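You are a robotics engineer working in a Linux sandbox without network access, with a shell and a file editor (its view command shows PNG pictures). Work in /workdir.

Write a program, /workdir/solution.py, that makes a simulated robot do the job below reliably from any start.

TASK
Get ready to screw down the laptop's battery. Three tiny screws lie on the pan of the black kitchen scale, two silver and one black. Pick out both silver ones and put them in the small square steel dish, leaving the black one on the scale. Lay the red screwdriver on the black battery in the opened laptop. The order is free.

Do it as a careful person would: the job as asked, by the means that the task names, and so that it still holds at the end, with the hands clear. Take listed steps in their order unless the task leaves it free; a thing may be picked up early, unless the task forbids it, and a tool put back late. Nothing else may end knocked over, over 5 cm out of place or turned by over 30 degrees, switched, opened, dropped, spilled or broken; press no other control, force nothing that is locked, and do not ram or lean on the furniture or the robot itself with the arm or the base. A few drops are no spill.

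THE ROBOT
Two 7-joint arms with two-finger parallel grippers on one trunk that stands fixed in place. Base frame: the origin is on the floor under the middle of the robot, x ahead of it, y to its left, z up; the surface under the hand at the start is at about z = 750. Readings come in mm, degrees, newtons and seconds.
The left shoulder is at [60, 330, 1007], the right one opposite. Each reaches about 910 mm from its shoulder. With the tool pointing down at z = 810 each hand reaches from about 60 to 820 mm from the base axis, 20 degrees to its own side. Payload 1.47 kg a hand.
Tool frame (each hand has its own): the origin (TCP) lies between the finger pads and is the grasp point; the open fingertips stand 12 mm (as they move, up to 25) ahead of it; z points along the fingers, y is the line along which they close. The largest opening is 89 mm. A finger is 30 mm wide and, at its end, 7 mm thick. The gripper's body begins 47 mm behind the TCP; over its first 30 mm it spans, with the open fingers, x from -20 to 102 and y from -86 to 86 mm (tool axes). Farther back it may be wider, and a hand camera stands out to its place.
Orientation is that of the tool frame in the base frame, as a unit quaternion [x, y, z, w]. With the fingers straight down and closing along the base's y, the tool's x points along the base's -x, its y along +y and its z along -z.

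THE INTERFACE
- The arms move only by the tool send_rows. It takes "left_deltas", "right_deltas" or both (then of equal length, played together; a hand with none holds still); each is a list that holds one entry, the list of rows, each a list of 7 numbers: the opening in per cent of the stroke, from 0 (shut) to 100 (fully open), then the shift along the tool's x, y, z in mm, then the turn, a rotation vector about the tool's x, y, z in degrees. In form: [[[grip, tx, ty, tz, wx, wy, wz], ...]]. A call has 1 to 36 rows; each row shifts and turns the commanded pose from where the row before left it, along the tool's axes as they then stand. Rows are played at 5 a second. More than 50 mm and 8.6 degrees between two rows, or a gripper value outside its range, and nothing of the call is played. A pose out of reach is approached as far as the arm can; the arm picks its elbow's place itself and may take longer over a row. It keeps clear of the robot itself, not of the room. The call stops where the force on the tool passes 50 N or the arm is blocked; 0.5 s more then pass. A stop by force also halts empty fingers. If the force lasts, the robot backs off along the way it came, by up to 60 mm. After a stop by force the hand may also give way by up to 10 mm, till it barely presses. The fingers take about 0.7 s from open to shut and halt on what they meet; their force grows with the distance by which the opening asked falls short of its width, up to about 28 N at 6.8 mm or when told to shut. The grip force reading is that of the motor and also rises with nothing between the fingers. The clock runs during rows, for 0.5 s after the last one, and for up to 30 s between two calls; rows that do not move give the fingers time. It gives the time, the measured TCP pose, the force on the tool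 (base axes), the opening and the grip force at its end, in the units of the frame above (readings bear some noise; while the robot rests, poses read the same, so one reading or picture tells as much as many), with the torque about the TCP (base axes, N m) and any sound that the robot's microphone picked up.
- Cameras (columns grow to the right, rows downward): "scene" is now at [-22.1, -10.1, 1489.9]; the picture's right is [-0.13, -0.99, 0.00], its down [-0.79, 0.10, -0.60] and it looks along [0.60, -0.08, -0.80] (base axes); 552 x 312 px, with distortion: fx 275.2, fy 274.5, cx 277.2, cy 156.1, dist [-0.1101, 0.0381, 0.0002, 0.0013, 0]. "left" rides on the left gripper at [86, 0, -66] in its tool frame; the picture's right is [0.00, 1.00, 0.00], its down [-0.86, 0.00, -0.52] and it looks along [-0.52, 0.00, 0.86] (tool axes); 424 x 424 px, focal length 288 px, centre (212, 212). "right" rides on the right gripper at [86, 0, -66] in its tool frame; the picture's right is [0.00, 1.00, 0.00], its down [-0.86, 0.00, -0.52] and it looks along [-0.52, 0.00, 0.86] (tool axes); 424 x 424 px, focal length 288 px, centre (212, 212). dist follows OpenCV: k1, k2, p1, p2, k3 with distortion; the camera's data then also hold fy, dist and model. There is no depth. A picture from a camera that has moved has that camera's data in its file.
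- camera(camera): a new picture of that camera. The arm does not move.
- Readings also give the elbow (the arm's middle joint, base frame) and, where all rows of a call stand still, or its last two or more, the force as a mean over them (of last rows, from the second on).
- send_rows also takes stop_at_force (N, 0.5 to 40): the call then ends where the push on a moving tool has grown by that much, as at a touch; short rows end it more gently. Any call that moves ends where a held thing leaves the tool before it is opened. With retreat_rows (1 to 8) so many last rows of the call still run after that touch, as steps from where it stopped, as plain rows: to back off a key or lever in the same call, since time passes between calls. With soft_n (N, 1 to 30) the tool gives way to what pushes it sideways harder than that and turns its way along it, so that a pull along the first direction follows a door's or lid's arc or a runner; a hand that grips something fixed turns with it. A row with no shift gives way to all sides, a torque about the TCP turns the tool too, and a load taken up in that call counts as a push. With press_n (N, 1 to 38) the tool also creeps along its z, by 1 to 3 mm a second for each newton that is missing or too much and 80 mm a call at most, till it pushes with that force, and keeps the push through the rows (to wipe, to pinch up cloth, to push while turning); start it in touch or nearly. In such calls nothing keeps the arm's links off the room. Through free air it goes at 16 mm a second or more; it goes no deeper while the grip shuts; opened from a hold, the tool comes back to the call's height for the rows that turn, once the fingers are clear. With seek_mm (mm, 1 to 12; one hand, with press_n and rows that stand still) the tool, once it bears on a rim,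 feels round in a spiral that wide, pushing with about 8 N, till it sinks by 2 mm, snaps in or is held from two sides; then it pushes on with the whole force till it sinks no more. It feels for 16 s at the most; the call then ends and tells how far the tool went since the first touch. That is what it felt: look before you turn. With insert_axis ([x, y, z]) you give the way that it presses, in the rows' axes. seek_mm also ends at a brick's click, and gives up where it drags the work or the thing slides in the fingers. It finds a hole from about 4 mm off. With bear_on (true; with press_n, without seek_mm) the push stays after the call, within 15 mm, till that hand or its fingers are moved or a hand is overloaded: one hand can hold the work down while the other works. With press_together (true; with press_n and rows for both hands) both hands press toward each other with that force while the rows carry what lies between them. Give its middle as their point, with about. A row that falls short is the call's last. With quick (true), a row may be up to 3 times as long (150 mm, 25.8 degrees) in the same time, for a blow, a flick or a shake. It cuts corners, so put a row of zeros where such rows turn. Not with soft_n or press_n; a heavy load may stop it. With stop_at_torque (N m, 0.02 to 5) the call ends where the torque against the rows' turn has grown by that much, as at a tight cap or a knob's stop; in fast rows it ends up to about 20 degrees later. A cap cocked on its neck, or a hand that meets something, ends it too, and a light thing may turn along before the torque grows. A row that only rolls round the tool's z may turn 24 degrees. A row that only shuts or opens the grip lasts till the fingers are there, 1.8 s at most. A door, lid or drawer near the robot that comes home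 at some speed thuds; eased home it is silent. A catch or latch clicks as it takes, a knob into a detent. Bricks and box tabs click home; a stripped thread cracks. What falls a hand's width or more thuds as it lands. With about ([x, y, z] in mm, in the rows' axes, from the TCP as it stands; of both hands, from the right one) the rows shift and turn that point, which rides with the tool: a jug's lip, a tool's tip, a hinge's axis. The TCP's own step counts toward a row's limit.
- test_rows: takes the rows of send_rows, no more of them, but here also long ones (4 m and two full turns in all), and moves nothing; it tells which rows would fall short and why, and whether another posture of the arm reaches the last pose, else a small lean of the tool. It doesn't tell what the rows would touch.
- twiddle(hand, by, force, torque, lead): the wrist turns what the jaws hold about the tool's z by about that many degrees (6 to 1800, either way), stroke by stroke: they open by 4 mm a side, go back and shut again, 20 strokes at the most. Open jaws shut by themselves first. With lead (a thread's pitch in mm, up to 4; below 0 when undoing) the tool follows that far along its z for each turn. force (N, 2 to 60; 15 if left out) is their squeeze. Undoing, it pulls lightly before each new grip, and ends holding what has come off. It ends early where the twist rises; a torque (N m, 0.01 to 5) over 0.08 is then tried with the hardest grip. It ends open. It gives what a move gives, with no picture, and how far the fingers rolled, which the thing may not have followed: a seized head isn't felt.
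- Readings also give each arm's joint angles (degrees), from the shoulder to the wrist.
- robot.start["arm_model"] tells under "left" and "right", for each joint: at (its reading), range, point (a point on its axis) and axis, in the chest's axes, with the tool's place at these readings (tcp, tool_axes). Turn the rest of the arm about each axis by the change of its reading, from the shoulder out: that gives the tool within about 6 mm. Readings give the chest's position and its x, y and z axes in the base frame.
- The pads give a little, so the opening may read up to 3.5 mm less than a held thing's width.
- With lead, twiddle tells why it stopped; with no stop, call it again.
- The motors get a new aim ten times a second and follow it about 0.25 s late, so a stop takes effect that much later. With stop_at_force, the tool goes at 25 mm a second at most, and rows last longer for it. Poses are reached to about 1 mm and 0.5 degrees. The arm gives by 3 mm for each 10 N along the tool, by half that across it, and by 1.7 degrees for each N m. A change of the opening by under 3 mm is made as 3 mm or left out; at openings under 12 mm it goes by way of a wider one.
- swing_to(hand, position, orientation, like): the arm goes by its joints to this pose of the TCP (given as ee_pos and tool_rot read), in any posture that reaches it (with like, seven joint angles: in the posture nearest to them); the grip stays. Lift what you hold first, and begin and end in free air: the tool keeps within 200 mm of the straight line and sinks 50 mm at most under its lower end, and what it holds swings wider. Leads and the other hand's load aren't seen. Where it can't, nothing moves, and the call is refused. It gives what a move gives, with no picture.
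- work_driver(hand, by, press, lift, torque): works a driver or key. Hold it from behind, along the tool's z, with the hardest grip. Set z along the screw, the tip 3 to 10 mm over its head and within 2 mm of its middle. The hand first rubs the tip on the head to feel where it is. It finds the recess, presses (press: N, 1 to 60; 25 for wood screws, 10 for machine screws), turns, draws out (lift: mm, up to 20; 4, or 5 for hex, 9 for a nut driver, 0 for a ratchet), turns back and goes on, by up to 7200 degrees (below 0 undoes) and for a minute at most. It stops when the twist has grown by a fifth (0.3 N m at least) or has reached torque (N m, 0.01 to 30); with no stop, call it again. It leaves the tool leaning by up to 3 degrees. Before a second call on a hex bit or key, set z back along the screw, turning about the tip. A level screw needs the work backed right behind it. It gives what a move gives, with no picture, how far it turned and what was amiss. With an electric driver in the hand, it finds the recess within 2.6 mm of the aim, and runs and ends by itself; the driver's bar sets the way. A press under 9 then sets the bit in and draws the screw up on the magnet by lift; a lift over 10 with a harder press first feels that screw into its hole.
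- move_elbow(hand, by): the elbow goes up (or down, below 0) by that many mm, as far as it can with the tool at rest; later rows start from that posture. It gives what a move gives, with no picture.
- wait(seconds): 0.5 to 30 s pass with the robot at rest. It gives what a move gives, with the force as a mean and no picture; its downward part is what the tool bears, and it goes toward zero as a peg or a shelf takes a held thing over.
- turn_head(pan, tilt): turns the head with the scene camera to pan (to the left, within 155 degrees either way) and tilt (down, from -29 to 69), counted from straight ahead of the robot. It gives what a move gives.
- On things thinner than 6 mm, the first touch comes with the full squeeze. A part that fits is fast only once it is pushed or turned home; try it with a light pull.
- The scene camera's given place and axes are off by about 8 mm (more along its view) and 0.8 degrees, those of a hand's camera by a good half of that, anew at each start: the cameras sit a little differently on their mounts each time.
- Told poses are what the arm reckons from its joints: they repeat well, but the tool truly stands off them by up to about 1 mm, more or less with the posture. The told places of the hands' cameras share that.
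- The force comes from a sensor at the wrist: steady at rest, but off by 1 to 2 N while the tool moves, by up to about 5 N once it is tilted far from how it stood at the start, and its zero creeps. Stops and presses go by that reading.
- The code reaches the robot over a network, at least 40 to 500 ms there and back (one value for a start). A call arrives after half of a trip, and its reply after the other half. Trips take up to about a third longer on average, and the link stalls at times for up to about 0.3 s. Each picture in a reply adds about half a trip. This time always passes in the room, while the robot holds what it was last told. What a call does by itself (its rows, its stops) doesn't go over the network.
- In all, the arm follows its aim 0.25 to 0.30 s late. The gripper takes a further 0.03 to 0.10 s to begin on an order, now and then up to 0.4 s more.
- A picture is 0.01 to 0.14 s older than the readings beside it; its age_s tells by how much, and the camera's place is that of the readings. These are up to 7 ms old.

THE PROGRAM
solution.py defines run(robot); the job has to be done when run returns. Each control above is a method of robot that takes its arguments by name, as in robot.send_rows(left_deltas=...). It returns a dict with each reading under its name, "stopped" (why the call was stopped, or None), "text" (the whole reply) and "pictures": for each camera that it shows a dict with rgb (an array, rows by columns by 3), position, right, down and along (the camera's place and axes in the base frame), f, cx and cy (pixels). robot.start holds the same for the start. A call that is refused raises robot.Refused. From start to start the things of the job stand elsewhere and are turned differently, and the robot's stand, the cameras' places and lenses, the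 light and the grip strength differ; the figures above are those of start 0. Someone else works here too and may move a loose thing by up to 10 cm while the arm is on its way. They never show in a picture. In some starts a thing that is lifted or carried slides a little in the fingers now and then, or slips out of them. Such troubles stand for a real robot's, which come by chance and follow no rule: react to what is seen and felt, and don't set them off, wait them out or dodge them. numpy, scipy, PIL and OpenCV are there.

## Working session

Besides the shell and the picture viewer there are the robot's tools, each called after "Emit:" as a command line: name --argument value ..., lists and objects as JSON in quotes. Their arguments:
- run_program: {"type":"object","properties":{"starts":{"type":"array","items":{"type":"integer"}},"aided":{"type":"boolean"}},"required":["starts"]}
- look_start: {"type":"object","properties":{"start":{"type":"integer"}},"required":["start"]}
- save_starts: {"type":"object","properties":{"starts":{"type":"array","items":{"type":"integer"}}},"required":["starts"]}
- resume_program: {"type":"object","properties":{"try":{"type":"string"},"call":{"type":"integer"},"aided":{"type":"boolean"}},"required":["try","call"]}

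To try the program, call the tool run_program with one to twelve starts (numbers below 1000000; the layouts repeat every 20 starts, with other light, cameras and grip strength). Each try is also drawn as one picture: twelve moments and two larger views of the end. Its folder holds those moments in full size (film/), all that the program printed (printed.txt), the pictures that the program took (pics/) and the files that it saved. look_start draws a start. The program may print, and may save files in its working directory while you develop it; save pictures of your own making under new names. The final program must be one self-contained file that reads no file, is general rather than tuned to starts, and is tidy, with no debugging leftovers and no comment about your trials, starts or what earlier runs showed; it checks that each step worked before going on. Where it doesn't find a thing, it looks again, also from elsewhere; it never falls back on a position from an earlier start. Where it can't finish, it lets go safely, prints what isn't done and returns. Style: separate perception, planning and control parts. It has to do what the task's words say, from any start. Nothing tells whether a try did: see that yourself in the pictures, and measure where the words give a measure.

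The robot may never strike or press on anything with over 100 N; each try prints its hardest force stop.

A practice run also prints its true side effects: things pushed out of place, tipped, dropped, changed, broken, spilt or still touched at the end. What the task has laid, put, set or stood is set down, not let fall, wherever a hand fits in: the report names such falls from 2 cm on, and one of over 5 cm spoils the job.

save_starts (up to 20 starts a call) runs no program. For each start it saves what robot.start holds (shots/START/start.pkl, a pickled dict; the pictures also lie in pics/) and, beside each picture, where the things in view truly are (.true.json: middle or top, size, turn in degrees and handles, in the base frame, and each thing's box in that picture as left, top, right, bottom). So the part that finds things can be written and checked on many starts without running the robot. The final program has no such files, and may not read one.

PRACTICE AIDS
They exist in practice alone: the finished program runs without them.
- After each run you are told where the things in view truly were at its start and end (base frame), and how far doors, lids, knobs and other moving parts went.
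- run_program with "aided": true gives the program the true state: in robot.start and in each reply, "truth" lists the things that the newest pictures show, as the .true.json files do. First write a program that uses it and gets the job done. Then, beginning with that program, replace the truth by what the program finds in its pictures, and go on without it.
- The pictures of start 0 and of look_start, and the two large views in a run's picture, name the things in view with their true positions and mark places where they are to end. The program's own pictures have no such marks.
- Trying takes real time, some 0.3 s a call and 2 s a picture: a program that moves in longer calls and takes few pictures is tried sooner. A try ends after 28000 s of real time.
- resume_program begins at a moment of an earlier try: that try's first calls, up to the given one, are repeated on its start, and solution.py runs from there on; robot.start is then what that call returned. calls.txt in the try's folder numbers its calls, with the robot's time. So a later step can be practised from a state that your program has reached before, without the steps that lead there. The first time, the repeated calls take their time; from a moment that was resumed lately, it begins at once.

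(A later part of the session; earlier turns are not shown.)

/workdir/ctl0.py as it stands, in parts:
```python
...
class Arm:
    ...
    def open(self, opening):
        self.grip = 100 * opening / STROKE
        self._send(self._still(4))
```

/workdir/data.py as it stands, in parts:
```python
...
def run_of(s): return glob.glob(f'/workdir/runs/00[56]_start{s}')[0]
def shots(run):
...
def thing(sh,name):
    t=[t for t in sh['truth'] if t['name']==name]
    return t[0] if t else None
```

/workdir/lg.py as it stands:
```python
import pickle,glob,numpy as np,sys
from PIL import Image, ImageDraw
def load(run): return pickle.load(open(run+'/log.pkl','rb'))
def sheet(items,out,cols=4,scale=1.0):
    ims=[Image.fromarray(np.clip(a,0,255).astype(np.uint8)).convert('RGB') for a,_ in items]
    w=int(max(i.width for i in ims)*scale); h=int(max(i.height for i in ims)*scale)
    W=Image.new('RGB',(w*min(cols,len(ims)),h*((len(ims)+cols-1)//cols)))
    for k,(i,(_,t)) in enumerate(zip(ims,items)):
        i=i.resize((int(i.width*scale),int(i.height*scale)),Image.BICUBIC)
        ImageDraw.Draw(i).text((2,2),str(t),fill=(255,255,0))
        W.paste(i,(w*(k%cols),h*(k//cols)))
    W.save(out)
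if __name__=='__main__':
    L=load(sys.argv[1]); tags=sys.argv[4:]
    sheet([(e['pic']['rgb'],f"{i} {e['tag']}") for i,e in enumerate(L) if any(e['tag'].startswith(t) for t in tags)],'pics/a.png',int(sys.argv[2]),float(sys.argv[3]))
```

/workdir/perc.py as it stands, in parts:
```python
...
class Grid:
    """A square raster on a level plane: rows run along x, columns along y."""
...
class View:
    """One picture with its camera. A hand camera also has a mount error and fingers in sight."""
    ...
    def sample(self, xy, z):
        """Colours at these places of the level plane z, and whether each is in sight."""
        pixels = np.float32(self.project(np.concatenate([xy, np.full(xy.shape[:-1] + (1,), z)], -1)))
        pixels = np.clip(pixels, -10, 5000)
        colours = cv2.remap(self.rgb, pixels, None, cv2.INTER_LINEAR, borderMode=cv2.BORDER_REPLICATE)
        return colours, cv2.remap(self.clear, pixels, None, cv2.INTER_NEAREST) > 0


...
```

```bash
cd /workdir; ls; cat perc.py; cat ctl0.py; cat data.py; cat wrap.py
```

```text
calls.py
collect1.py
collect2.py
ctl0.py
data.py
events.py
joints.py
lg.py
lib0.py
mont.py
perc.py
pics
runs
shots
solution.py
start0
t_col.py
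table.py
wrap.py
import cv2
import numpy as np
from scipy import ndimage
from scipy.optimize import least_squares
from scipy.spatial.transform import Rotation as Rot

TABLE_Z = 750.0
STROKE = 89.0
HAND_CAMERA_AT = np.array([86.5, 0.0, -66.4])
HAND_CAMERA_AXES = np.array([[0, 1, 0], [-0.856, 0, -0.517], [-0.517, 0, 0.856]])


def heading(yaw):
    return np.array([np.cos(np.radians(yaw)), np.sin(np.radians(yaw))])


def tip_length(opening):
    """How far the fingertips stand ahead of the TCP at this opening."""
    return float(np.interp(opening, [0, 22, 36, 53, 70, 89], [25, 25, 24.3, 22.3, 18.5, 12]))


class Grid:
    """A square raster on a level plane: rows run along x, columns along y."""

    def __init__(self, centre, half, step):
        self.step = step
        ticks = np.arange(-round(half / step), round(half / step) + 1) * step
        self.xy = np.stack(np.meshgrid(centre[0] + ticks, centre[1] + ticks, indexing="ij"), -1)

    def place(self, row, col):
        return self.xy[0, 0] + self.step * np.stack([row, col], -1)


class View:
    """One picture with its camera. A hand camera also has a mount error and fingers in sight."""

    def __init__(self, picture, opening=None, mount=None):
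        self.rgb = np.asarray(picture["rgb"])[..., :3].astype(np.float32)
        self.focal = np.array([picture["f"], picture.get("fy") or picture["f"]])
        self.middle = np.array([picture["cx"], picture["cy"]]) - 0.5
        self.dist = np.zeros(5) if picture.get("dist") is None else np.asarray(picture["dist"], float)
        self.told_at = np.array(picture["position"], float)
        self.told_axes = np.array([picture["right"], picture["down"], picture["along"]], float)
        self.opening = opening
        self.set_mount(np.zeros(6) if mount is None else mount)

    def set_mount(self, mount):
        self.at, self.axes = self.pose(mount)
        self.clear = self._clear_of_fingers()

    def pose(self, mount):
        turn = Rot.from_rotvec(mount[3:], degrees=True).as_matrix()
        return self.told_at + mount[:3] @ self.told_axes, turn @ self.told_axes

    def project(self, points):
        local = (points - self.at) @ self.axes.T
        depth = np.maximum(local[..., 2], 1.0)
        x, y = local[..., 0] / depth, local[..., 1] / depth
        k1, k2, p1, p2, k3 = self.dist
        r2 = x * x + y * y
        gain = np.where(r2 < 4, 1 + r2 * (k1 + r2 * (k2 + r2 * k3)), 10)
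        bent = np.stack([x * gain + 2 * p1 * x * y + p2 * (r2 + 2 * x * x),
                         y * gain + 2 * p2 * x * y + p1 * (r2 + 2 * y * y)], -1)
        return bent * self.focal + self.middle

    def _clear_of_fingers(self):
        clear = np.ones(self.rgb.shape[:2], np.uint8)
        if self.opening is not None:
            inner, tip = self.opening / 2, tip_length(self.opening)
            finger = [(y, z) for y in (inner - 1.5, inner + 13) for z in (tip + 2, tip - 50)]
            linkage = [(inner, tip - 38), (inner + 24, tip - 30), (inner, -45), (80, -45)]
            for side in (-1, 1):
                for outline in (finger, linkage):
                    corners = np.array([(x, side * y, z) for x in (-18, 18) for y, z in outline])
                    points = self.told_at + (corners - HAND_CAMERA_AT) @ HAND_CAMERA_AXES.T @ self.told_axes
                    cv2.fillConvexPoly(clear, cv2.convexHull(np.int32(self.project(points))), 0)
            clear[-20:] = 0
        clear[:2] = clear[-2:] = clear[:, :2] = clear[:, -2:] = 0
        return clear

    def sample(self, xy, z):
        """Colours at these places of the level plane z, and whether each is in sight."""
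        pixels = np.float32(self.project(np.concatenate([xy, np.full(xy.shape[:-1] + (1,), z)], -1)))
        pixels = np.clip(pixels, -10, 5000)
        colours = cv2.remap(self.rgb, pixels, None, cv2.INTER_LINEAR, borderMode=cv2.BORDER_REPLICATE)
        return colours, cv2.remap(self.clear, pixels, None, cv2.INTER_NEAREST) > 0


def warmth(rgb):
    """Log ratio of red to blue: high on wood, near zero on grey things."""
    return np.log((rgb[..., 0] + 4) / (rgb[..., 2] + 4))


def brightness(rgb):
    return rgb.mean(-1)
import numpy as np
from scipy.spatial.transform import Rotation as Rot

STROKE=89.0
def heading(yaw): return np.array([np.cos(np.radians(yaw)), np.sin(np.radians(yaw)), 0.0])
def tool_rotation(yaw, lean=0.0):
    return Rot.from_euler('ZX', [yaw, -lean], degrees=True) * Rot.from_quat([0, 1, 0, 0])

class Arm:
    def __init__(self, robot, hand):
        self.robot, self.hand, self.reading = robot, hand, robot.start
        self.grip, self.yaw = 100.0, 0.0
        self._note(robot.start)
    def _note(self, reply):
        self.pos = np.array(reply[self.hand + '_ee_pos'], float)
        self.rot = Rot.from_quat(reply[self.hand + '_tool_rot'])
        self.width = reply[self.hand + '_gripper_width']
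        yaw, roll, _ = (self.rot * tool_rotation(0).inv()).as_euler('ZXY', degrees=True)
        self.yaw += (yaw - self.yaw + 180) % 360 - 180
        self.lean = -roll
        self.stopped = reply['stopped']
    def _rows(self, pos, yaw, lean, step):
        turn = np.hypot(yaw - self.yaw, lean - self.lean)
        n = max(1, int(np.ceil(max(np.linalg.norm(pos - self.pos) / step, turn / 7.5))))
        rows, rot = [], self.rot
        for t in np.arange(1, n + 1) / n:
            nxt = tool_rotation(self.yaw + t * (yaw - self.yaw), self.lean + t * (lean - self.lean))
            rows.append([self.grip, *rot.inv().apply((pos - self.pos) / n), *(rot.inv() * nxt).as_rotvec(degrees=True)])
            rot = nxt
        return [[float(v) for v in row] for row in rows]
    def _send(self, rows, **options):
        for i in range(0, len(rows), 22):
            self._note(self.robot.send_rows(**{self.hand + '_deltas': [rows[i:i + 22]]}, **options))
            if self.stopped: break
    def _still(self, n): return [[self.grip, 0, 0, 0, 0, 0, 0]] * n
    def move(self, pos, yaw=None, lean=0.0, opening=None, step=40, within=3.0):
        pos = np.array(pos, float); yaw = self.yaw if yaw is None else yaw
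        if opening is not None: self.grip = 100 * opening / STROKE
        for _ in range(3):
            self._send(self._rows(pos, yaw, lean, step) + self._still(1))
            if self.stopped: return False
            if np.linalg.norm(pos - self.pos) < within and abs(yaw - self.yaw) < 1.5: return True
        if np.linalg.norm(pos - self.pos) > 5 or abs(yaw - self.yaw) > 3: raise RuntimeError('short')
        return False
    def shift(self, delta, step=10, **options):
        n = max(1, int(np.ceil(np.linalg.norm(delta) / step)))
        self._send([[self.grip, *map(float, self.rot.inv().apply(delta) / n), 0, 0, 0]] * n, **options)
    def open(self, opening):
        self.grip = 100 * opening / STROKE
        self._send(self._still(4))
import pickle,glob,numpy as np,os
from lg import sheet
def run_of(s): return glob.glob(f'/workdir/runs/00[56]_start{s}')[0]
def shots(run):
    L=pickle.load(open(run+'/log.pkl','rb')); out=[]; width={}
    for i,e in enumerate(L):
        r=e['reply']
        if e['call']=='test_rows': continue
        for h in('left','right'):
            if h+'_gripper_width' in r: width[h]=r[h+'_gripper_width']
        for c,p in r.get('pictures',{}).items():
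            out.append(dict(i=i,tag=e['tag'],cam=c,pic=p,opening=width.get(c),truth=r.get('truth',[])))
    return out
def thing(sh,name):
    t=[t for t in sh['truth'] if t['name']==name]
    return t[0] if t else None


# ---- development wrapper ----
import pickle as _pickle
class _Logged:
    def __init__(self, robot):
        self._r = robot; self.start = robot.start; self.Refused = robot.Refused
        self.log = [dict(call='start', args={}, reply=robot.start, tag='start')]; self.tag = ''
    def __getattr__(self, name):
        def call(**k):
            r = getattr(self._r, name)(**k)
            import inspect
            where = '<'.join(f.function for f in inspect.stack()[1:7] if not f.function.startswith('_') and f.function not in ('run', 'exec'))
            self.log.append(dict(call=name, args=k, reply=r, tag=self.tag or where))
            return r
        return call
_run = run
def run(robot):
    robot = _Logged(robot)
    try: _run(robot)
    finally: _pickle.dump(robot.log, open('log.pkl', 'wb'))
```

```bash
cd /workdir; cat collect2.py; cat lg.py; ls runs | head -50
```

```text
def run(robot):
    T={t['name']:t for t in robot.start['truth']}
    S=[]
    def snap(cam,tag):
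        robot.tag=tag
        r=robot.camera(camera=cam); robot.tag=''
        T.update({t['name']:t for t in r['truth']})
        S[:]=[np.array(t['centre']) for t in r['truth'] if t['name']=='battery screw']
    C=lambda n: np.array(T[n]['centre'])
    R=Arm(robot,'right'); L=Arm(robot,'left')
    R.move([430,-230,1050],0); L.move([470,200,1050],0)
    snap('left','survey'); snap('right','survey'); snap('scene','survey')
    R.move([430,-230,1000],-60); snap('right','survey2')
    L.move([470,200,1000],60); snap('left','survey2')
    R.move([430,-230,950],-120); snap('right','survey3')
    L.move([470,200,950],120); snap('left','survey3')
    R.move([400,-330,1000],0)
    D='red precision screwdriver'
    b=C('fitted laptop battery')
    L.move([b[0]-130,b[1]+10,940],0); snap('left','battery')
    for attempt in range(3):
        d=C(D); yaw=T[D]['yaw']%180; u=heading(yaw)
        L.move([d[0],d[1],860],yaw,opening=89); snap('left','drv_high')
        d=C(D); yaw=T[D]['yaw']%180; u=heading(yaw); g=d-18*u
        L.move([g[0],g[1],812],yaw,opening=31,within=1); snap('left','drv_hover')
        if np.linalg.norm(C(D)-d)>3: continue
        L.shift([0,0,-34],step=3,stop_at_force=3)
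        if L.stopped: L.shift([0,0,1])
        L.open(0)
        L.shift([0,0,35]); snap('left','drv_held')
        if L.width<15: continue
        b=C('fitted laptop battery')-18*heading(86)+(-10,0,0)
        lean={705:0,755:10,805:20}[int(T['fitted laptop battery']['centre'][0]/5+.5)*5]
        r=tool_rotation(86,lean)
        p=np.array([b[0],b[1],795.])-r.apply([0,0,17])
        L.move(p,86,lean,step=20); snap('left','drv_over')
        if L.width<15: L.shift([0,0,60]); snap('left','drv_lost'); continue
        L.shift([0,0,-30],step=2,stop_at_force=3)
        L.shift([0,0,1])
        L.open(30); snap('left','drv_rel')
        L.shift(-r.apply([0,0,60]),step=15)
        L.move([b[0]-120,b[1]+30,940],0,opening=89); snap('left','drv_check')
        break
    L.move([400,350,1050],0)
    s=C('kitchen scale'); seen=[]
    for yaw in (0,-85,-170,-255):
        R.move([s[0],s[1],880],yaw); snap('right','ring')
        for q in S:
            if all(np.linalg.norm(q-x)>4 for x in seen) and q[0]<s[0]+130: seen.append(q)
    for k,q in enumerate(seen[:2]):
        for yaw in (-210,-105,0):
            R.move([*(q+15*heading(yaw))[:2],820],yaw,opening=89); snap('right',f'close{k}')
        for attempt in range(3):
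            R.move([*q[:2],804],0,opening=22,within=1); snap('right',f'hover{k}')
            q2=min(S,key=lambda c:np.linalg.norm(c-q)) if S else q
            if np.linalg.norm(q2-q)>2:
                q=q2; R.move([*q[:2],804],0,opening=22,within=1); snap('right',f'hover{k}')
            R.shift([0,0,-16],step=2,stop_at_force=2)
            R.shift([0,0,1]); R.open(0)
            R.move([*R.pos[:2],816],step=8)
            dish=C('steel screw dish')
            if R.width>1:
                R.move([dish[0]+35,dish[1],816],step=25); snap('right','dish_look')
            dish=C('steel screw dish')
            if R.width>1:
                R.move([dish[0],dish[1]+(k-.5)*20,816],step=25); snap('right','dish_hover')
            if R.width>1: break
            R.open(89); p=R.pos.copy()
            for yaw in (-240,-120,0):
                R.move([*p[:2],850],yaw); snap('right','lost')
            q=min(S,key=lambda c:np.linalg.norm(c-p)) if S else q
        R.shift([0,0,-25])
        R.shift([0,0,-25],step=2,stop_at_force=2)
        R.shift([0,0,1]); R.open(14)
        R.shift([0,0,50],step=15)
    dish=C('steel screw dish')
    for yaw in (0,-120,-240):
        R.move([*(dish+35*heading(yaw))[:2],830],yaw,opening=89); snap('right','dish_check')
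    s=C('kitchen scale')
    for yaw in (-255,-170,-85,0):
        R.move([s[0],s[1],880],yaw); snap('right','ring_end')
    R.move([430,-260,1000],0)
import pickle,glob,numpy as np,sys
from PIL import Image, ImageDraw
def load(run): return pickle.load(open(run+'/log.pkl','rb'))
def sheet(items,out,cols=4,scale=1.0):
    ims=[Image.fromarray(np.clip(a,0,255).astype(np.uint8)).convert('RGB') for a,_ in items]
    w=int(max(i.width for i in ims)*scale); h=int(max(i.height for i in ims)*scale)
    W=Image.new('RGB',(w*min(cols,len(ims)),h*((len(ims)+cols-1)//cols)))
    for k,(i,(_,t)) in enumerate(zip(ims,items)):
        i=i.resize((int(i.width*scale),int(i.height*scale)),Image.BICUBIC)
        ImageDraw.Draw(i).text((2,2),str(t),fill=(255,255,0))
        W.paste(i,(w*(k%cols),h*(k//cols)))
    W.save(out)
if __name__=='__main__':
    L=load(sys.argv[1]); tags=sys.argv[4:]
    sheet([(e['pic']['rgb'],f"{i} {e['tag']}") for i,e in enumerate(L) if any(e['tag'].startswith(t) for t in tags)],'pics/a.png',int(sys.argv[2]),float(sys.argv[3]))
002_start0
003_start0
004_start1
004_start2
005_start0
005_start1
005_start2
005_start3
005_start4
005_start5
005_start6
005_start7
005_start8
005_start9
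006_start10
006_start11
006_start12
006_start13
006_start14
006_start15
006_start16
006_start17
006_start18
006_start19
```

```bash
cd /workdir; cat > t_sheet.py <<'E'
import sys
from data import *
from perc import *
s=int(sys.argv[1]); tags=sys.argv[2].split(',')
items=[]
for sh in shots(run_of(s)):
    if sh['tag'] in tags:
        v=View(sh['pic'],sh['opening'] if sh['cam']!='scene' else None)
        im=v.rgb.copy()
        e=(cv2.dilate(v.clear,np.ones((3,3)))!=v.clear); im[e]=(255,0,255)
        items.append((im,f"{sh['tag']} {sh['cam']}"))
sheet(items,'pics/a.png',int(sys.argv[3]),float(sys.argv[4]))
E
python t_sheet.py 12 start,survey,survey2,survey3,battery,drv_high,drv_hover,drv_held,drv_over,drv_check 4 0.8
```

```text
(no output)
```

View /workdir/pics/a.png

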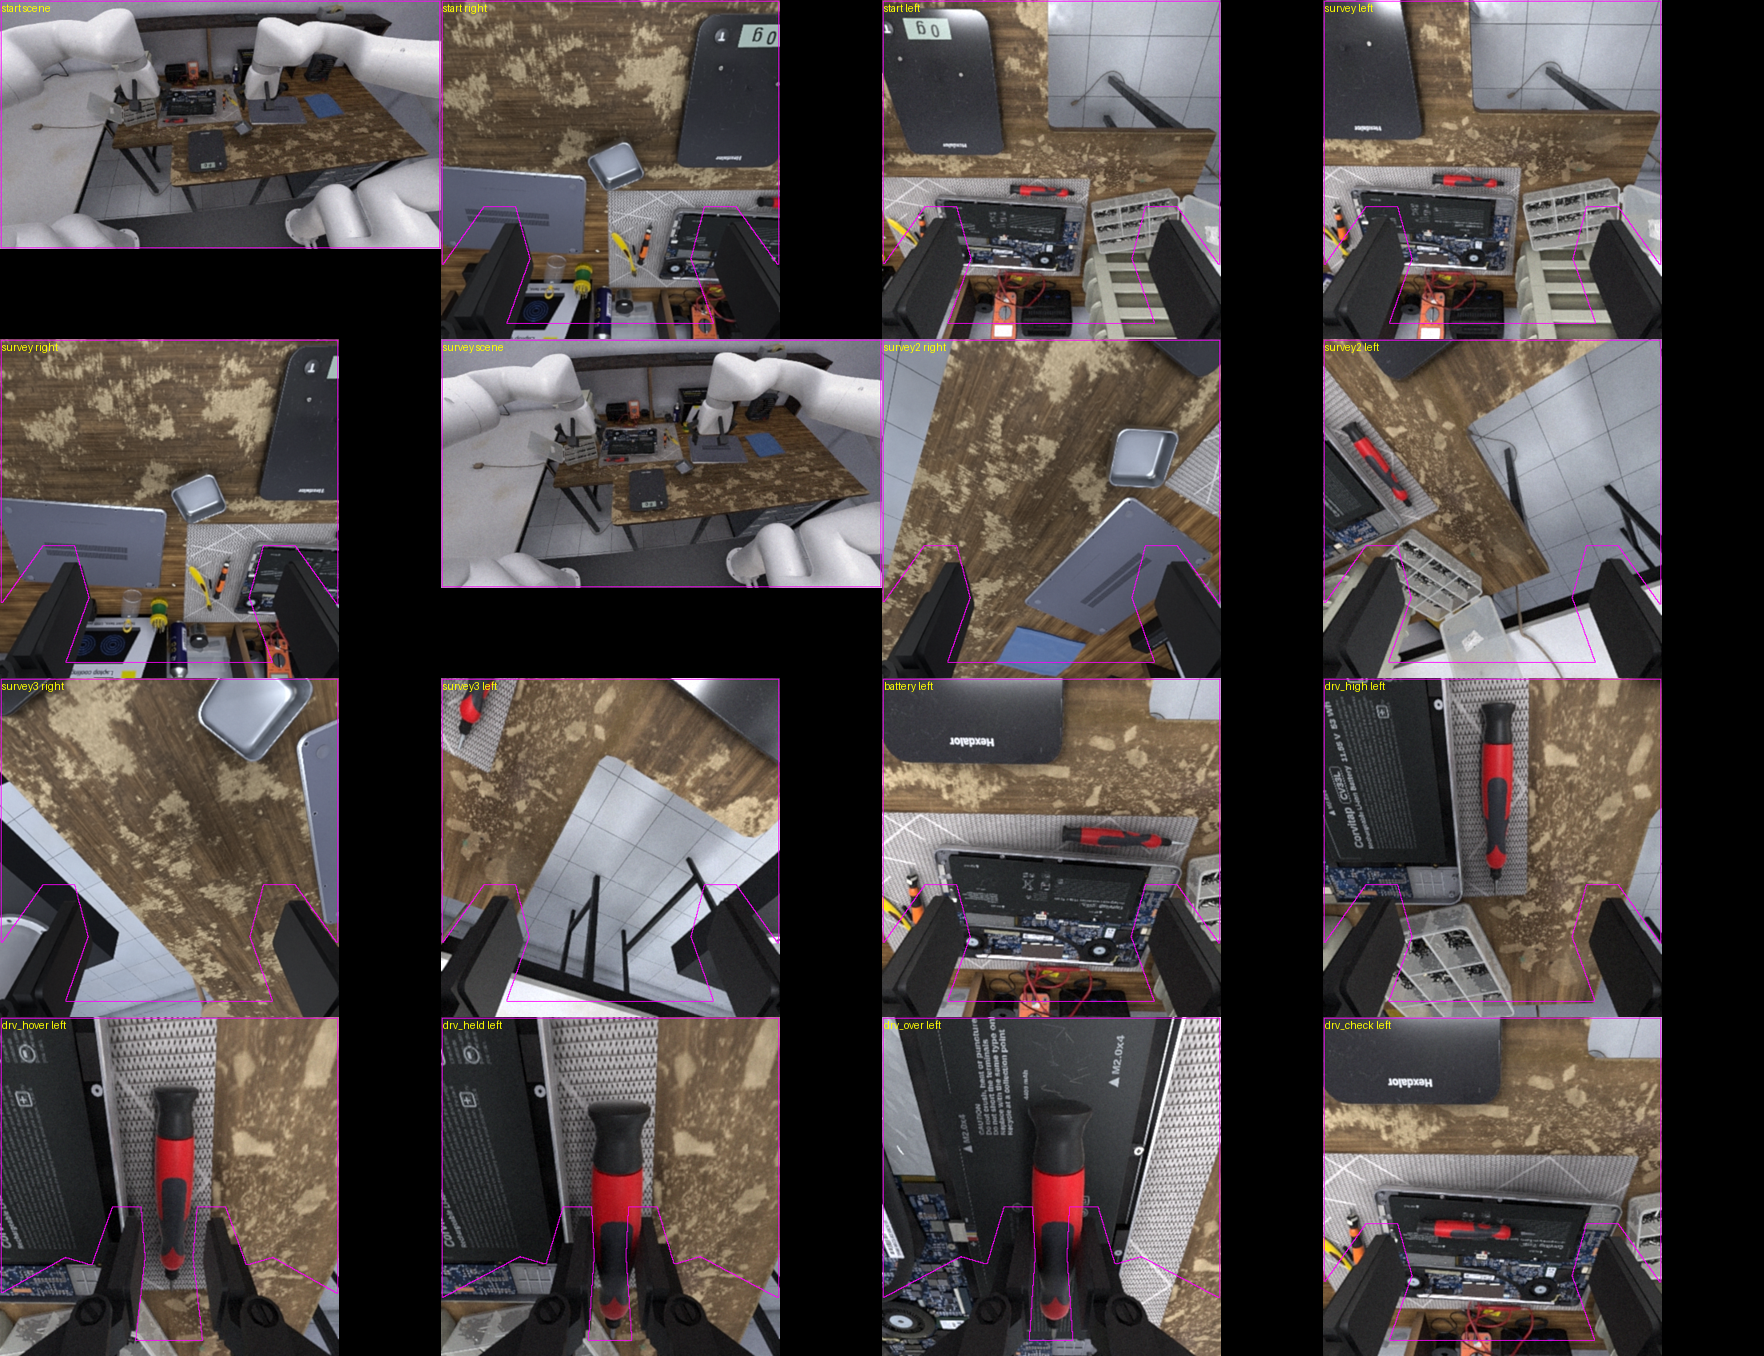

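```bash
cd /workdir; cat > t_wb.py <<'E'
from data import *
from perc import *
for s in range(20):
    out=[]
    for cam in ('left','right'):
        F=[];P=[]
        for sh in shots(run_of(s)):
            if sh['cam']!=cam or sh['opening']<85: continue
            v=View(sh['pic'],sh['opening'])
            f=np.concatenate([v.rgb[350:400,20:50].reshape(-1,3),v.rgb[350:400,-50:-20].reshape(-1,3)]).mean(0)
            F.append([np.log(f[0]/f[2]),np.log(f[1]**2/f[0]/f[2])/2,f.mean()])
            t=thing(sh,'kitchen scale')
            if t and sh['tag'] in('ring','battery','start'):
                g=Grid(t['centre'],50,2); c,ok=v.sample(g.xy,768)
                if ok.sum()>200:
                    f=np.median(c[ok],0); P.append([np.log(f[0]/f[2]),np.log(f[1]**2/f[0]/f[2])/2,f.mean()])
        F=np.array(F);P=np.array(P).reshape(-1,3)
        out.append(f"{cam[0]} fing {F[:,0].mean():.2f}±{F[:,0].std():.2f} g{F[:,1].mean():.2f} b{F[:,2].min():.0f}-{F[:,2].max():.0f} pan {P[:,0].mean():.2f} g{P[:,1].mean():.2f} b{P[:,2].mean():.0f}")
    print(s,' | '.join(out))
E
python t_wb.py 2>/dev/null
```

```text
0 l fing -0.00±0.01 g-0.02 b37-53 pan -0.03 g-0.03 b66 | r fing 0.06±0.01 g-0.03 b24-47 pan 0.01 g-0.04 b52
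1 l fing 0.08±0.01 g-0.00 b30-39 pan 0.02 g-0.02 b61 | r fing 0.07±0.02 g-0.01 b25-36 pan -0.04 g-0.02 b49
2 l fing 0.08±0.01 g-0.04 b22-45 pan 0.02 g-0.05 b66 | r fing 0.03±0.01 g-0.03 b19-28 pan -0.05 g-0.04 b47
3 l fing 0.03±0.01 g-0.01 b28-47 pan -0.06 g-0.02 b61 | r fing 0.09±0.02 g0.00 b25-38 pan -0.04 g-0.02 b44
4 l fing 0.01±0.02 g-0.01 b16-31 pan -0.02 g-0.02 b61 | r fing 0.16±0.12 g-0.01 b36-67 pan 0.02 g-0.03 b50
5 l fing 0.01±0.01 g-0.03 b32-56 pan -0.04 g-0.04 b56 | r fing 0.01±0.02 g-0.02 b24-48 pan -0.07 g-0.04 b45
6 l fing 0.27±0.03 g-0.00 b24-38 pan 0.15 g-0.01 b60 | r fing 0.21±0.01 g0.01 b20-38 pan 0.09 g-0.01 b41
7 l fing 0.08±0.01 g-0.01 b21-28 pan 0.05 g-0.03 b47 | r fing 0.05±0.02 g-0.02 b28-49 pan -0.02 g-0.04 b49
8 l fing 0.14±0.03 g-0.05 b19-35 pan 0.01 g-0.06 b55 | r fing -0.02±0.02 g-0.02 b28-45 pan -0.16 g-0.04 b42
9 l fing 0.04±0.01 g-0.01 b26-51 pan -0.03 g-0.02 b66 | r fing -0.02±0.01 g-0.04 b27-44 pan -0.08 g-0.05 b56
10 l fing 0.08±0.02 g-0.00 b26-45 pan -0.03 g-0.02 b71 | r fing -0.10±0.07 g0.02 b26-72 pan -0.21 g0.00 b59
11 l fing 0.05±0.02 g-0.03 b32-45 pan 0.05 g-0.02 b74 | r fing -0.07±0.04 g-0.01 b21-38 pan -0.09 g-0.02 b48
12 l fing -0.01±0.02 g-0.02 b29-43 pan -0.09 g-0.04 b72 | r fing -0.01±0.05 g-0.02 b24-47 pan -0.16 g-0.04 b46
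13 l fing 0.05±0.03 g0.00 b29-46 pan -0.02 g-0.01 b74 | r fing 0.01±0.10 g0.01 b32-58 pan -0.12 g-0.01 b50
14 l fing -0.04±0.01 g0.03 b25-37 pan -0.12 g0.02 b63 | r fing 0.09±0.02 g0.02 b16-26 pan -0.02 g-0.00 b41
15 l fing -0.02±0.03 g-0.01 b35-54 pan -0.02 g-0.02 b61 | r fing -0.08±0.03 g-0.02 b31-60 pan -0.10 g-0.02 b52
16 l fing 0.07±0.02 g-0.01 b34-72 pan 0.01 g-0.03 b75 | r fing 0.04±0.03 g-0.00 b23-42 pan -0.06 g-0.02 b44
17 l fing 0.09±0.02 g-0.02 b36-66 pan -0.02 g-0.03 b72 | r fing 0.16±0.07 g-0.03 b27-68 pan 0.01 g-0.05 b52
18 l fing 0.13±0.01 g-0.02 b20-35 pan 0.04 g-0.04 b64 | r fing 0.18±0.03 g-0.04 b16-32 pan 0.05 g-0.05 b39
19 l fing 0.08±0.02 g-0.03 b22-32 pan 0.09 g-0.03 b72 | r fing 0.18±0.07 g0.01 b26-42 pan 0.06 g-0.00 b45
```

```bash
cd /workdir; cat > perc.py <<'E'
import itertools

import cv2
import numpy as np
from scipy import ndimage
from scipy.optimize import least_squares
from scipy.spatial.transform import Rotation as Rot

TABLE_Z = 750.0
STROKE = 89.0
HAND_CAMERA_AT = np.array([86.5, 0.0, -66.4])
HAND_CAMERA_AXES = np.array([[0, 1, 0], [-0.856, 0, -0.517], [-0.517, 0, 0.856]])


def heading(yaw):
    return np.array([np.cos(np.radians(yaw)), np.sin(np.radians(yaw))])


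def tip_length(opening):
    """How far the fingertips stand ahead of the TCP at this opening."""
    return float(np.interp(opening, [0, 22, 36, 53, 70, 89], [25, 25, 24.3, 22.3, 18.5, 12]))


def lifted(xy, z):
    xy = np.asarray(xy, float)
    return np.concatenate([xy, np.full(xy.shape[:-1] + (1,), z)], -1)


class Grid:
    """A square raster on a level plane: rows run along x, columns along y."""

    def __init__(self, centre, half, step):
        self.step = step
        ticks = np.arange(-round(half / step), round(half / step) + 1) * step
        self.xy = np.stack(np.meshgrid(centre[0] + ticks, centre[1] + ticks, indexing="ij"), -1)

    def place(self, row, col):
        return self.xy[0, 0] + self.step * np.stack([row, col], -1)


class Lens:
    """What is learnt about a hand camera: its colour cast and its error on the mount."""

    def __init__(self):
        self.gains = None
        self.mount = np.zeros(6)


class View:
    """One picture of a hand camera, white-balanced on the grey fingers."""

    def __init__(self, picture, opening, lens):
        self.rgb = np.asarray(picture["rgb"])[..., :3].astype(np.float32)
        self.focal = picture["f"]
        self.middle = np.array([picture["cx"], picture["cy"]]) - 0.5
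        self.told_at = np.array(picture["position"], float)
        self.told_axes = np.array([picture["right"], picture["down"], picture["along"]], float)
        self.lens, self.opening = lens, opening
        if lens.gains is None:
            grey = self._finger_colour()
            lens.gains = np.float32(grey.mean() / grey)
        self.rgb *= lens.gains
        self.clear = self._clear_of_fingers()

    def pose(self, mount=None):
        mount = self.lens.mount if mount is None else mount
        turn = Rot.from_rotvec(mount[3:], degrees=True).as_matrix()
        return self.told_at + mount[:3] @ self.told_axes, turn @ self.told_axes

    def project(self, points):
        at, axes = self.pose()
        local = (points - at) @ axes.T
        return local[..., :2] / np.maximum(local[..., 2:], 1.0) * self.focal + self.middle

    def on_plane(self, pixels, z, mount=None):
        at, axes = self.pose(mount)
        rays = lifted((pixels - self.middle) / self.focal, 1.0) @ axes
        return at[:2] + rays[..., :2] * (z - at[2]) / rays[..., 2:]

    def sample(self, xy, z):
        """Colours at these places of the level plane z, and whether each is in sight."""
        pixels = np.float32(np.clip(self.project(lifted(xy, z)), -10, 5000))
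        colours = cv2.remap(self.rgb, pixels, None, cv2.INTER_LINEAR, borderMode=cv2.BORDER_REPLICATE)
        return colours, cv2.remap(self.clear, pixels, None, cv2.INTER_NEAREST) > 0

    def _hand_outline(self, corners):
        points = self.told_at + (np.array(corners) - HAND_CAMERA_AT) @ HAND_CAMERA_AXES.T @ self.told_axes
        return cv2.convexHull(np.int32(self.project(points)))

    def _finger_colour(self):
        pads, tip = np.zeros(self.rgb.shape[:2], np.uint8), tip_length(self.opening)
        for side in (-1, 1):
            pad = [(x, side * self.opening / 2, z) for x in (-7, 9) for z in (tip - 12, tip - 35)]
            cv2.fillConvexPoly(pads, self._hand_outline(pad), 1)
        return np.median(self.rgb[pads > 0], 0) + 1

    def _clear_of_fingers(self):
        clear = np.zeros(self.rgb.shape[:2], np.uint8)
        clear[2:-20, 2:-2] = 1
        inner, tip = self.opening / 2, tip_length(self.opening)
        finger = [(y, z) for y in (inner - 1.5, inner + 13) for z in (tip + 2, tip - 50)]
        linkage = [(inner, tip - 38), (inner + 24, tip - 30), (inner, -45), (80, -45)]
        for side, part in itertools.product((-1, 1), (finger, linkage)):
            corners = [(x, side * y, z) for x in (-18, 18) for y, z in part]
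            cv2.fillConvexPoly(clear, self._hand_outline(corners), 0)
        return clear


def warmth(rgb):
    """Log ratio of red to blue: high on wood, near zero on grey things."""
    return np.log((rgb[..., 0] + 4) / (rgb[..., 2] + 4))


def redness(rgb):
    return np.log((rgb[..., 0] + 4) / (rgb[..., 1] + 4))


def brightness(rgb):
    return rgb.mean(-1)


def blurred(image, sigma):
    return cv2.GaussianBlur(np.float32(image), (0, 0), sigma)


def is_wood(rgb):
    return (warmth(rgb) > 0.18) & (redness(rgb) < 0.5)


def peak_of(scores):
    """Row and column of the highest score, to a fraction of a cell; None on the border."""
    row, col = np.unravel_index(np.argmax(scores), scores.shape)
    if not (0 < row < scores.shape[0] - 1 and 0 < col < scores.shape[1] - 1):
        return None
    lines = scores[row - 1:row + 2, col], scores[row, col - 1:col + 2]
    return np.array([row, col]) + [0.5 * (a - c) / min(a - 2 * b + c, -1e-9) for a, b, c in lines]


def grain_matches(first, second, grid, reach):
    """Pixels at which two views show the same patches of the bench's grain."""
    half, grains, usable = 15, [], []
    for view in (first, second):
        rgb, seen = view.sample(grid.xy, TABLE_Z)
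        light = np.log(brightness(rgb) + 8)
        grains.append(blurred(light, 0.8) - blurred(light, 6))
        usable.append(ndimage.minimum_filter(seen & is_wood(blurred(rgb, 2)), 2 * half + 1))
    pairs, edge = [], half + reach
    for row, col in itertools.product(range(edge, len(grid.xy) - edge, 12), repeat=2):
        if usable[0][row, col] and usable[1][row, col]:
            patch = grains[0][row - half:row + half + 1, col - half:col + half + 1]
            window = grains[1][row - edge:row + edge + 1, col - edge:col + edge + 1]
            scores = cv2.matchTemplate(window, patch, cv2.TM_CCOEFF_NORMED)
            peak = peak_of(scores)
            if peak is not None and scores.max() > 0.7:
                pairs.append([grid.place(row, col), grid.place(*(peak - reach + (row, col)))])
    places = lifted(np.reshape(pairs, (-1, 2, 2)), TABLE_Z)
    return first.project(places[:, 0]), second.project(places[:, 1])


def calibrate(views, centre):
    """Finds the mount error at which all views agree on the bench; tells whether they do."""
    lens, grid = views[0].lens, Grid(centre, 200, 1.0)
    for reach in (24, 5):
        matches = [(a, b, *grain_matches(a, b, grid, reach)) for a, b in itertools.combinations(views, 2)]

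        def gaps(mount):
            return np.concatenate([a.on_plane(p, TABLE_Z, mount) - b.on_plane(q, TABLE_Z, mount)
                                   for a, b, p, q in matches])

        def misfit(mount):
            return np.concatenate([gaps(mount).ravel(), mount / [4, 4, 4, 0.5, 0.5, 0.5]])

        for loss in ("soft_l1", "cauchy"):
            lens.mount = least_squares(misfit, lens.mount, loss=loss).x
    agreeing = np.linalg.norm(gaps(lens.mount), axis=1) < 1.5
    return agreeing.sum(), agreeing.mean()
E
cat > t_cal.py <<'E'
from data import *
from perc import *
import time,pickle
np.set_printoptions(precision=2,suppress=True,linewidth=200)
M={}
for s in range(20):
    S=shots(run_of(s)); sc=[thing(sh,'kitchen scale') for sh in S if thing(sh,'kitchen scale')][0]['centre']
    lens=Lens(); V=[(sh['tag'],View(sh['pic'],sh['opening'],lens)) for sh in S if sh['cam']=='right' and sh['tag'] in('start','survey','survey2','survey3','ring')]
    t=time.time()
    r1=calibrate([v for t_,v in V if t_.startswith('survey')],(430,-230)); m1=lens.mount.copy(); t=time.time()-t
    lens.mount=np.zeros(6)
    r2=calibrate([v for t_,v in V if t_=='ring'],sc); m2=lens.mount.copy()
    print(s,m1,r1[0],round(r1[1],2),m2,r2[0],round(r2[1],2),round(t,1))
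E
python t_cal.py
```

```text
0 [-3.12  0.9  -5.4  -0.1  -0.66  0.37] 974 1.0 [-1.8  -0.23  0.57  0.08 -0.29 -0.12] 104 1.0 0.6
1 [ 1.   -3.51  4.18 -0.23  0.37 -0.65] 1249 1.0 [-0.39 -2.72 -0.84 -0.29 -0.02 -0.02] 82 1.0 0.7
2 [-0.62  3.76 -5.65 -0.19  0.02  0.16] 1113 1.0 [-0.83  3.7   0.49 -0.4   0.03 -0.04] 61 1.0 0.6
3 [ 2.92 -2.39 10.65 -0.13  0.01 -0.19] 971 1.0 [ 2.85 -0.89  0.19 -0.16 -0.07  0.02] 53 1.0 0.6
4 [ 6.64 -5.36 -2.14 -0.28  0.45  0.23] 1148 1.0 [ 5.97 -5.26  1.29 -0.36  0.31  0.46] 86 1.0 0.6
5 [-0.36  0.12 -8.23 -0.1   0.42 -0.48] 1157 1.0 [-1.63 -1.04  0.47 -0.22  0.01  0.18] 109 1.0 0.6
6 [ 15.07   2.99  -0.09  -0.04   6.28 -10.36] 1244 1.0 [-3.01  1.29  0.77  0.04 -0.01 -0.04] 28 1.0 0.7
7 [-1.72 -4.52  4.09  0.08 -0.07 -0.14] 1110 1.0 [-1.79 -4.25 -0.27  0.15 -0.08 -0.17] 82 1.0 0.7
8 [-1.15 -3.83  3.26 -0.63  0.18  0.03] 1287 1.0 [-1.28 -1.33  0.69 -1.01  0.25 -0.11] 85 0.99 0.7
9 [ 0.57  1.6  -1.67  0.47  0.02  0.31] 981 1.0 [0.55 1.31 0.4  0.42 0.09 0.05] 96 1.0 0.6
10 [18.06 -0.4  -9.92  0.28  4.57 -8.02] 933 1.0 [ 3.04 -3.71  0.53  0.31 -0.24 -0.08] 104 1.0 0.5
11 [ 0.64  1.7   1.76  0.48 -1.24  1.65] 1125 1.0 [0. 0. 0. 0. 0. 0.] 0 nan 0.7
12 [-6.62 -2.    3.47  0.09 -0.13  0.19] 1155 1.0 [-6.32 -1.12  0.45 -0.02 -0.   -0.04] 88 1.0 0.6
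13 [-6.6  -4.97  2.62 -0.15 -0.13  0.47] 1153 1.0 [-5.49 -4.84  0.51 -0.16  0.23 -0.04] 90 1.0 0.7
14 [-1.86  3.83 -1.29 -0.62 -0.29 -0.13] 1260 1.0 [-1.53  2.8   0.22 -0.48 -0.25 -0.16] 108 1.0 0.7
15 [ 2.71  3.34  8.37 -0.1   0.24  0.15] 1108 1.0 [2.55 2.14 1.07 0.23 0.12 0.14] 72 1.0 0.6
16 [ 2.    0.47 -0.31 -0.11 -0.09  0.59] 1053 1.0 [ 2.94  1.02  0.24 -0.26  0.26  0.04] 106 1.0 0.7
17 [ 1.02 -5.27 -8.83 -0.08 -0.35  0.55] 1379 1.0 [ 2.08 -5.93  0.84 -0.09 -0.07  0.02] 95 1.0 0.8
18 [ 3.53  1.51 -1.79 -0.42 -0.14  0.02] 949 1.0 [ 3.3  -0.35  0.85 -0.39 -0.15 -0.01] 88 1.0 0.6
19 [-16.23  -0.64   6.53  -0.28  -3.67   5.15] 1096 1.0 [-7.17 -0.58 -0.72 -0.32 -0.42 -0.19] 94 1.0 0.7/workdir/perc.py:176: RuntimeWarning: Mean of empty slice.
  return agreeing.sum(), agreeing.mean()
numpy/_core/_methods.py:144: RuntimeWarning: invalid value encountered in scalar divide
  ret = ret.dtype.type(ret / rcount)
```

```bash
cd /workdir; python - <<'E'
s=open('perc.py').read()
a=s.index('def calibrate(')
s=s[:a]+'''def calibrate(views, centre):
    """Finds the mount error at which all views agree on the bench; tells whether they do."""
    lens, grid = views[0].lens, Grid(centre, 220, 1.0)
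    usual_error = np.array([4, 4, 6, 0.4, 0.4, 0.4])

    def gaps(mount):
        return np.concatenate([a.on_plane(p, TABLE_Z, mount) - b.on_plane(q, TABLE_Z, mount)
                               for a, b, p, q in matches])

    def misfit(mount):
        return np.concatenate([(gaps(mount) * weights).ravel(), mount / usual_error])

    for reach, tolerances in ((24, (20, 8, 3, 1.5)), (5, (1.5, 1))):
        matches = [(a, b, *grain_matches(a, b, grid, reach)) for a, b in itertools.combinations(views, 2)]
        share = np.concatenate([np.full(len(p), 8 / np.sqrt(len(p) + 20)) for _, _, p, _ in matches])
        for tolerance in tolerances:
            weights = (share / np.hypot(1, np.linalg.norm(gaps(lens.mount), axis=1) / tolerance))[:, None]
            lens.mount = least_squares(misfit, lens.mount).x
    g=np.linalg.norm(gaps(lens.mount), axis=1)
    agreeing = g < 1.5
    return agreeing.sum(), agreeing.mean(), np.median(g)
'''
open('perc.py','w').write(s)
E
cat > t_cal.py <<'E'
from data import *
from perc import *
import time,pickle
np.set_printoptions(precision=2,suppress=True,linewidth=200)
M={}
for s in range(20):
    S=shots(run_of(s)); sc=[thing(sh,'kitchen scale') for sh in S if thing(sh,'kitchen scale')][0]['centre']
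    lens=Lens(); V=[(sh['tag'],View(sh['pic'],sh['opening'],lens)) for sh in S if sh['cam']=='right' and sh['tag'] in('start','survey','survey2','survey3','ring')]
    t=time.time()
    r2=calibrate([v for t_,v in V],(sc[0],sc[1]-150)); m2=lens.mount.copy(); M[s,'right']=lens
    lens=Lens(); V=[(sh['tag'],View(sh['pic'],sh['opening'],lens)) for sh in S if sh['cam']=='left' and sh['tag'] in('start','survey','survey2','survey3','battery','drv_high','drv_check')]
    r1=calibrate([v for t_,v in V],(sc[0]+100,sc[1]+150)); m1=lens.mount.copy(); M[s,'left']=lens
    print(s,m2,np.array(r2),m1,np.array(r1),round(time.time()-t))
pickle.dump({k:(l.gains,l.mount) for k,l in M.items()},open('lenses.pkl','wb'))
E
python t_cal.py
```

```text
0 [-2.51  1.3  -7.04 -0.08 -0.4  -0.16] [3099.      1.      0.26] [-0.01 -2.88  4.94 -0.35 -0.19 -0.53] [2192.      1.      0.23] 6
1 [-0.86 -3.39  3.23 -0.22 -0.1  -0.07] [3476.      1.      0.25] [ 2.76 -1.87  0.9  -0.31 -0.05  0.11] [2453.     1.     0.2] 6
2 [-0.24  3.03 -4.57 -0.12 -0.03  0.43] [2540.      0.99    0.33] [-4.9   4.4  -6.58 -0.19 -0.02  0.87] [2003.      1.      0.17] 5
3 [ 2.54 -2.04  9.78 -0.17 -0.11  0.06] [2053.      1.      0.19] [ 0.3  -0.16  5.5   0.11  0.15 -0.03] [2694.      1.      0.17] 5
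4 [ 5.91 -5.01 -2.73 -0.33  0.33  0.18] [2486.      1.      0.18] [-2.34  5.15 -6.87 -0.08  0.31  0.49] [2683.      1.      0.26] 5
5 [-0.67 -0.56 -3.89 -0.17  0.21 -0.01] [3664.      1.      0.39] [ 4.44 -4.57  4.98  0.21  0.26 -0.46] [2180.      1.      0.26] 6
6 [-1.66  1.48 -0.47  0.03  0.34 -0.39] [2228.      1.      0.22] [-3.27  2.38  7.21 -0.39 -0.37  0.05] [2392.      1.      0.16] 5
7 [-1.79 -4.34  3.02  0.09 -0.09 -0.13] [3296.      1.      0.09] [ 3.09  2.39 -4.57  0.04  0.24  0.23] [2668.      1.      0.25] 6
8 [-2.05 -2.29  2.65 -0.86  0.06  0.06] [2979.      1.      0.35] [-0.82 -0.3   6.53 -0.12 -0.26  0.19] [2451.      1.      0.22] 6
9 [ 0.79  1.38 -0.25  0.42  0.1   0.16] [2808.      1.      0.21] [ 1.4  -3.17 -7.54  0.25  0.38 -0.5 ] [2169.      1.      0.21] 5
10 [ 2.52 -2.42 -9.88  0.31 -0.36 -0.03] [2555.      1.      0.21] [ -1.47  -0.71 -10.22   0.1    0.03  -0.13] [2114.      1.      0.19] 5
11 [ 2.95  0.07  2.08  0.71 -0.27 -0.36] [2381.      0.97    0.57] [-3.02  0.97  4.99 -0.05  0.01  0.19] [2514.      1.      0.19] 5
12 [-5.48 -2.05  3.14  0.11  0.21 -0.26] [2838.      1.      0.15] [-2.51  0.92  5.26 -0.17  0.07  0.42] [2464.      1.      0.15] 6
13 [-6.86 -4.84  1.93 -0.2   0.01 -0.16] [3221.      1.      0.25] [-5.39 -3.58  1.49 -0.03  0.09  0.17] [2263.      1.      0.15] 6
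14 [-2.63  3.5  -2.48 -0.54 -0.52  0.15] [3346.      1.      0.15] [ 1.16 -1.96  0.59  0.21  0.11  0.38] [2327.      1.      0.18] 6
15 [ 3.12  1.23 10.58  0.13  0.3   0.02] [2496.      1.      0.36] [-4.5  -3.52  2.35  0.07  0.65  0.78] [2436.      1.      0.14] 6
16 [ 2.08  0.61  1.89 -0.23 -0.05  0.52] [3181.      1.      0.18] [ 6.03 -0.86 -7.06 -0.33  0.4   0.37] [2746.      1.      0.15] 6
17 [  2.66  -4.95 -10.19  -0.04  -0.01   0.27] [3934.      1.      0.19] [-3.52  1.1   5.04  0.11  0.29  0.47] [2244.      1.      0.26] 6
18 [ 2.58 -0.48  1.06 -0.29 -0.27 -0.16] [2427.      0.98    0.43] [ 0.19 -0.7  -2.75  0.17 -0.16 -0.08] [2022.      1.      0.15] 5
19 [-7.9  -1.34  4.16 -0.26 -0.54 -0.35] [2629.      1.      0.24] [ 3.02  3.4  -7.64  0.36  0.03 -0.2 ] [2513.      1.      0.28] 6
```

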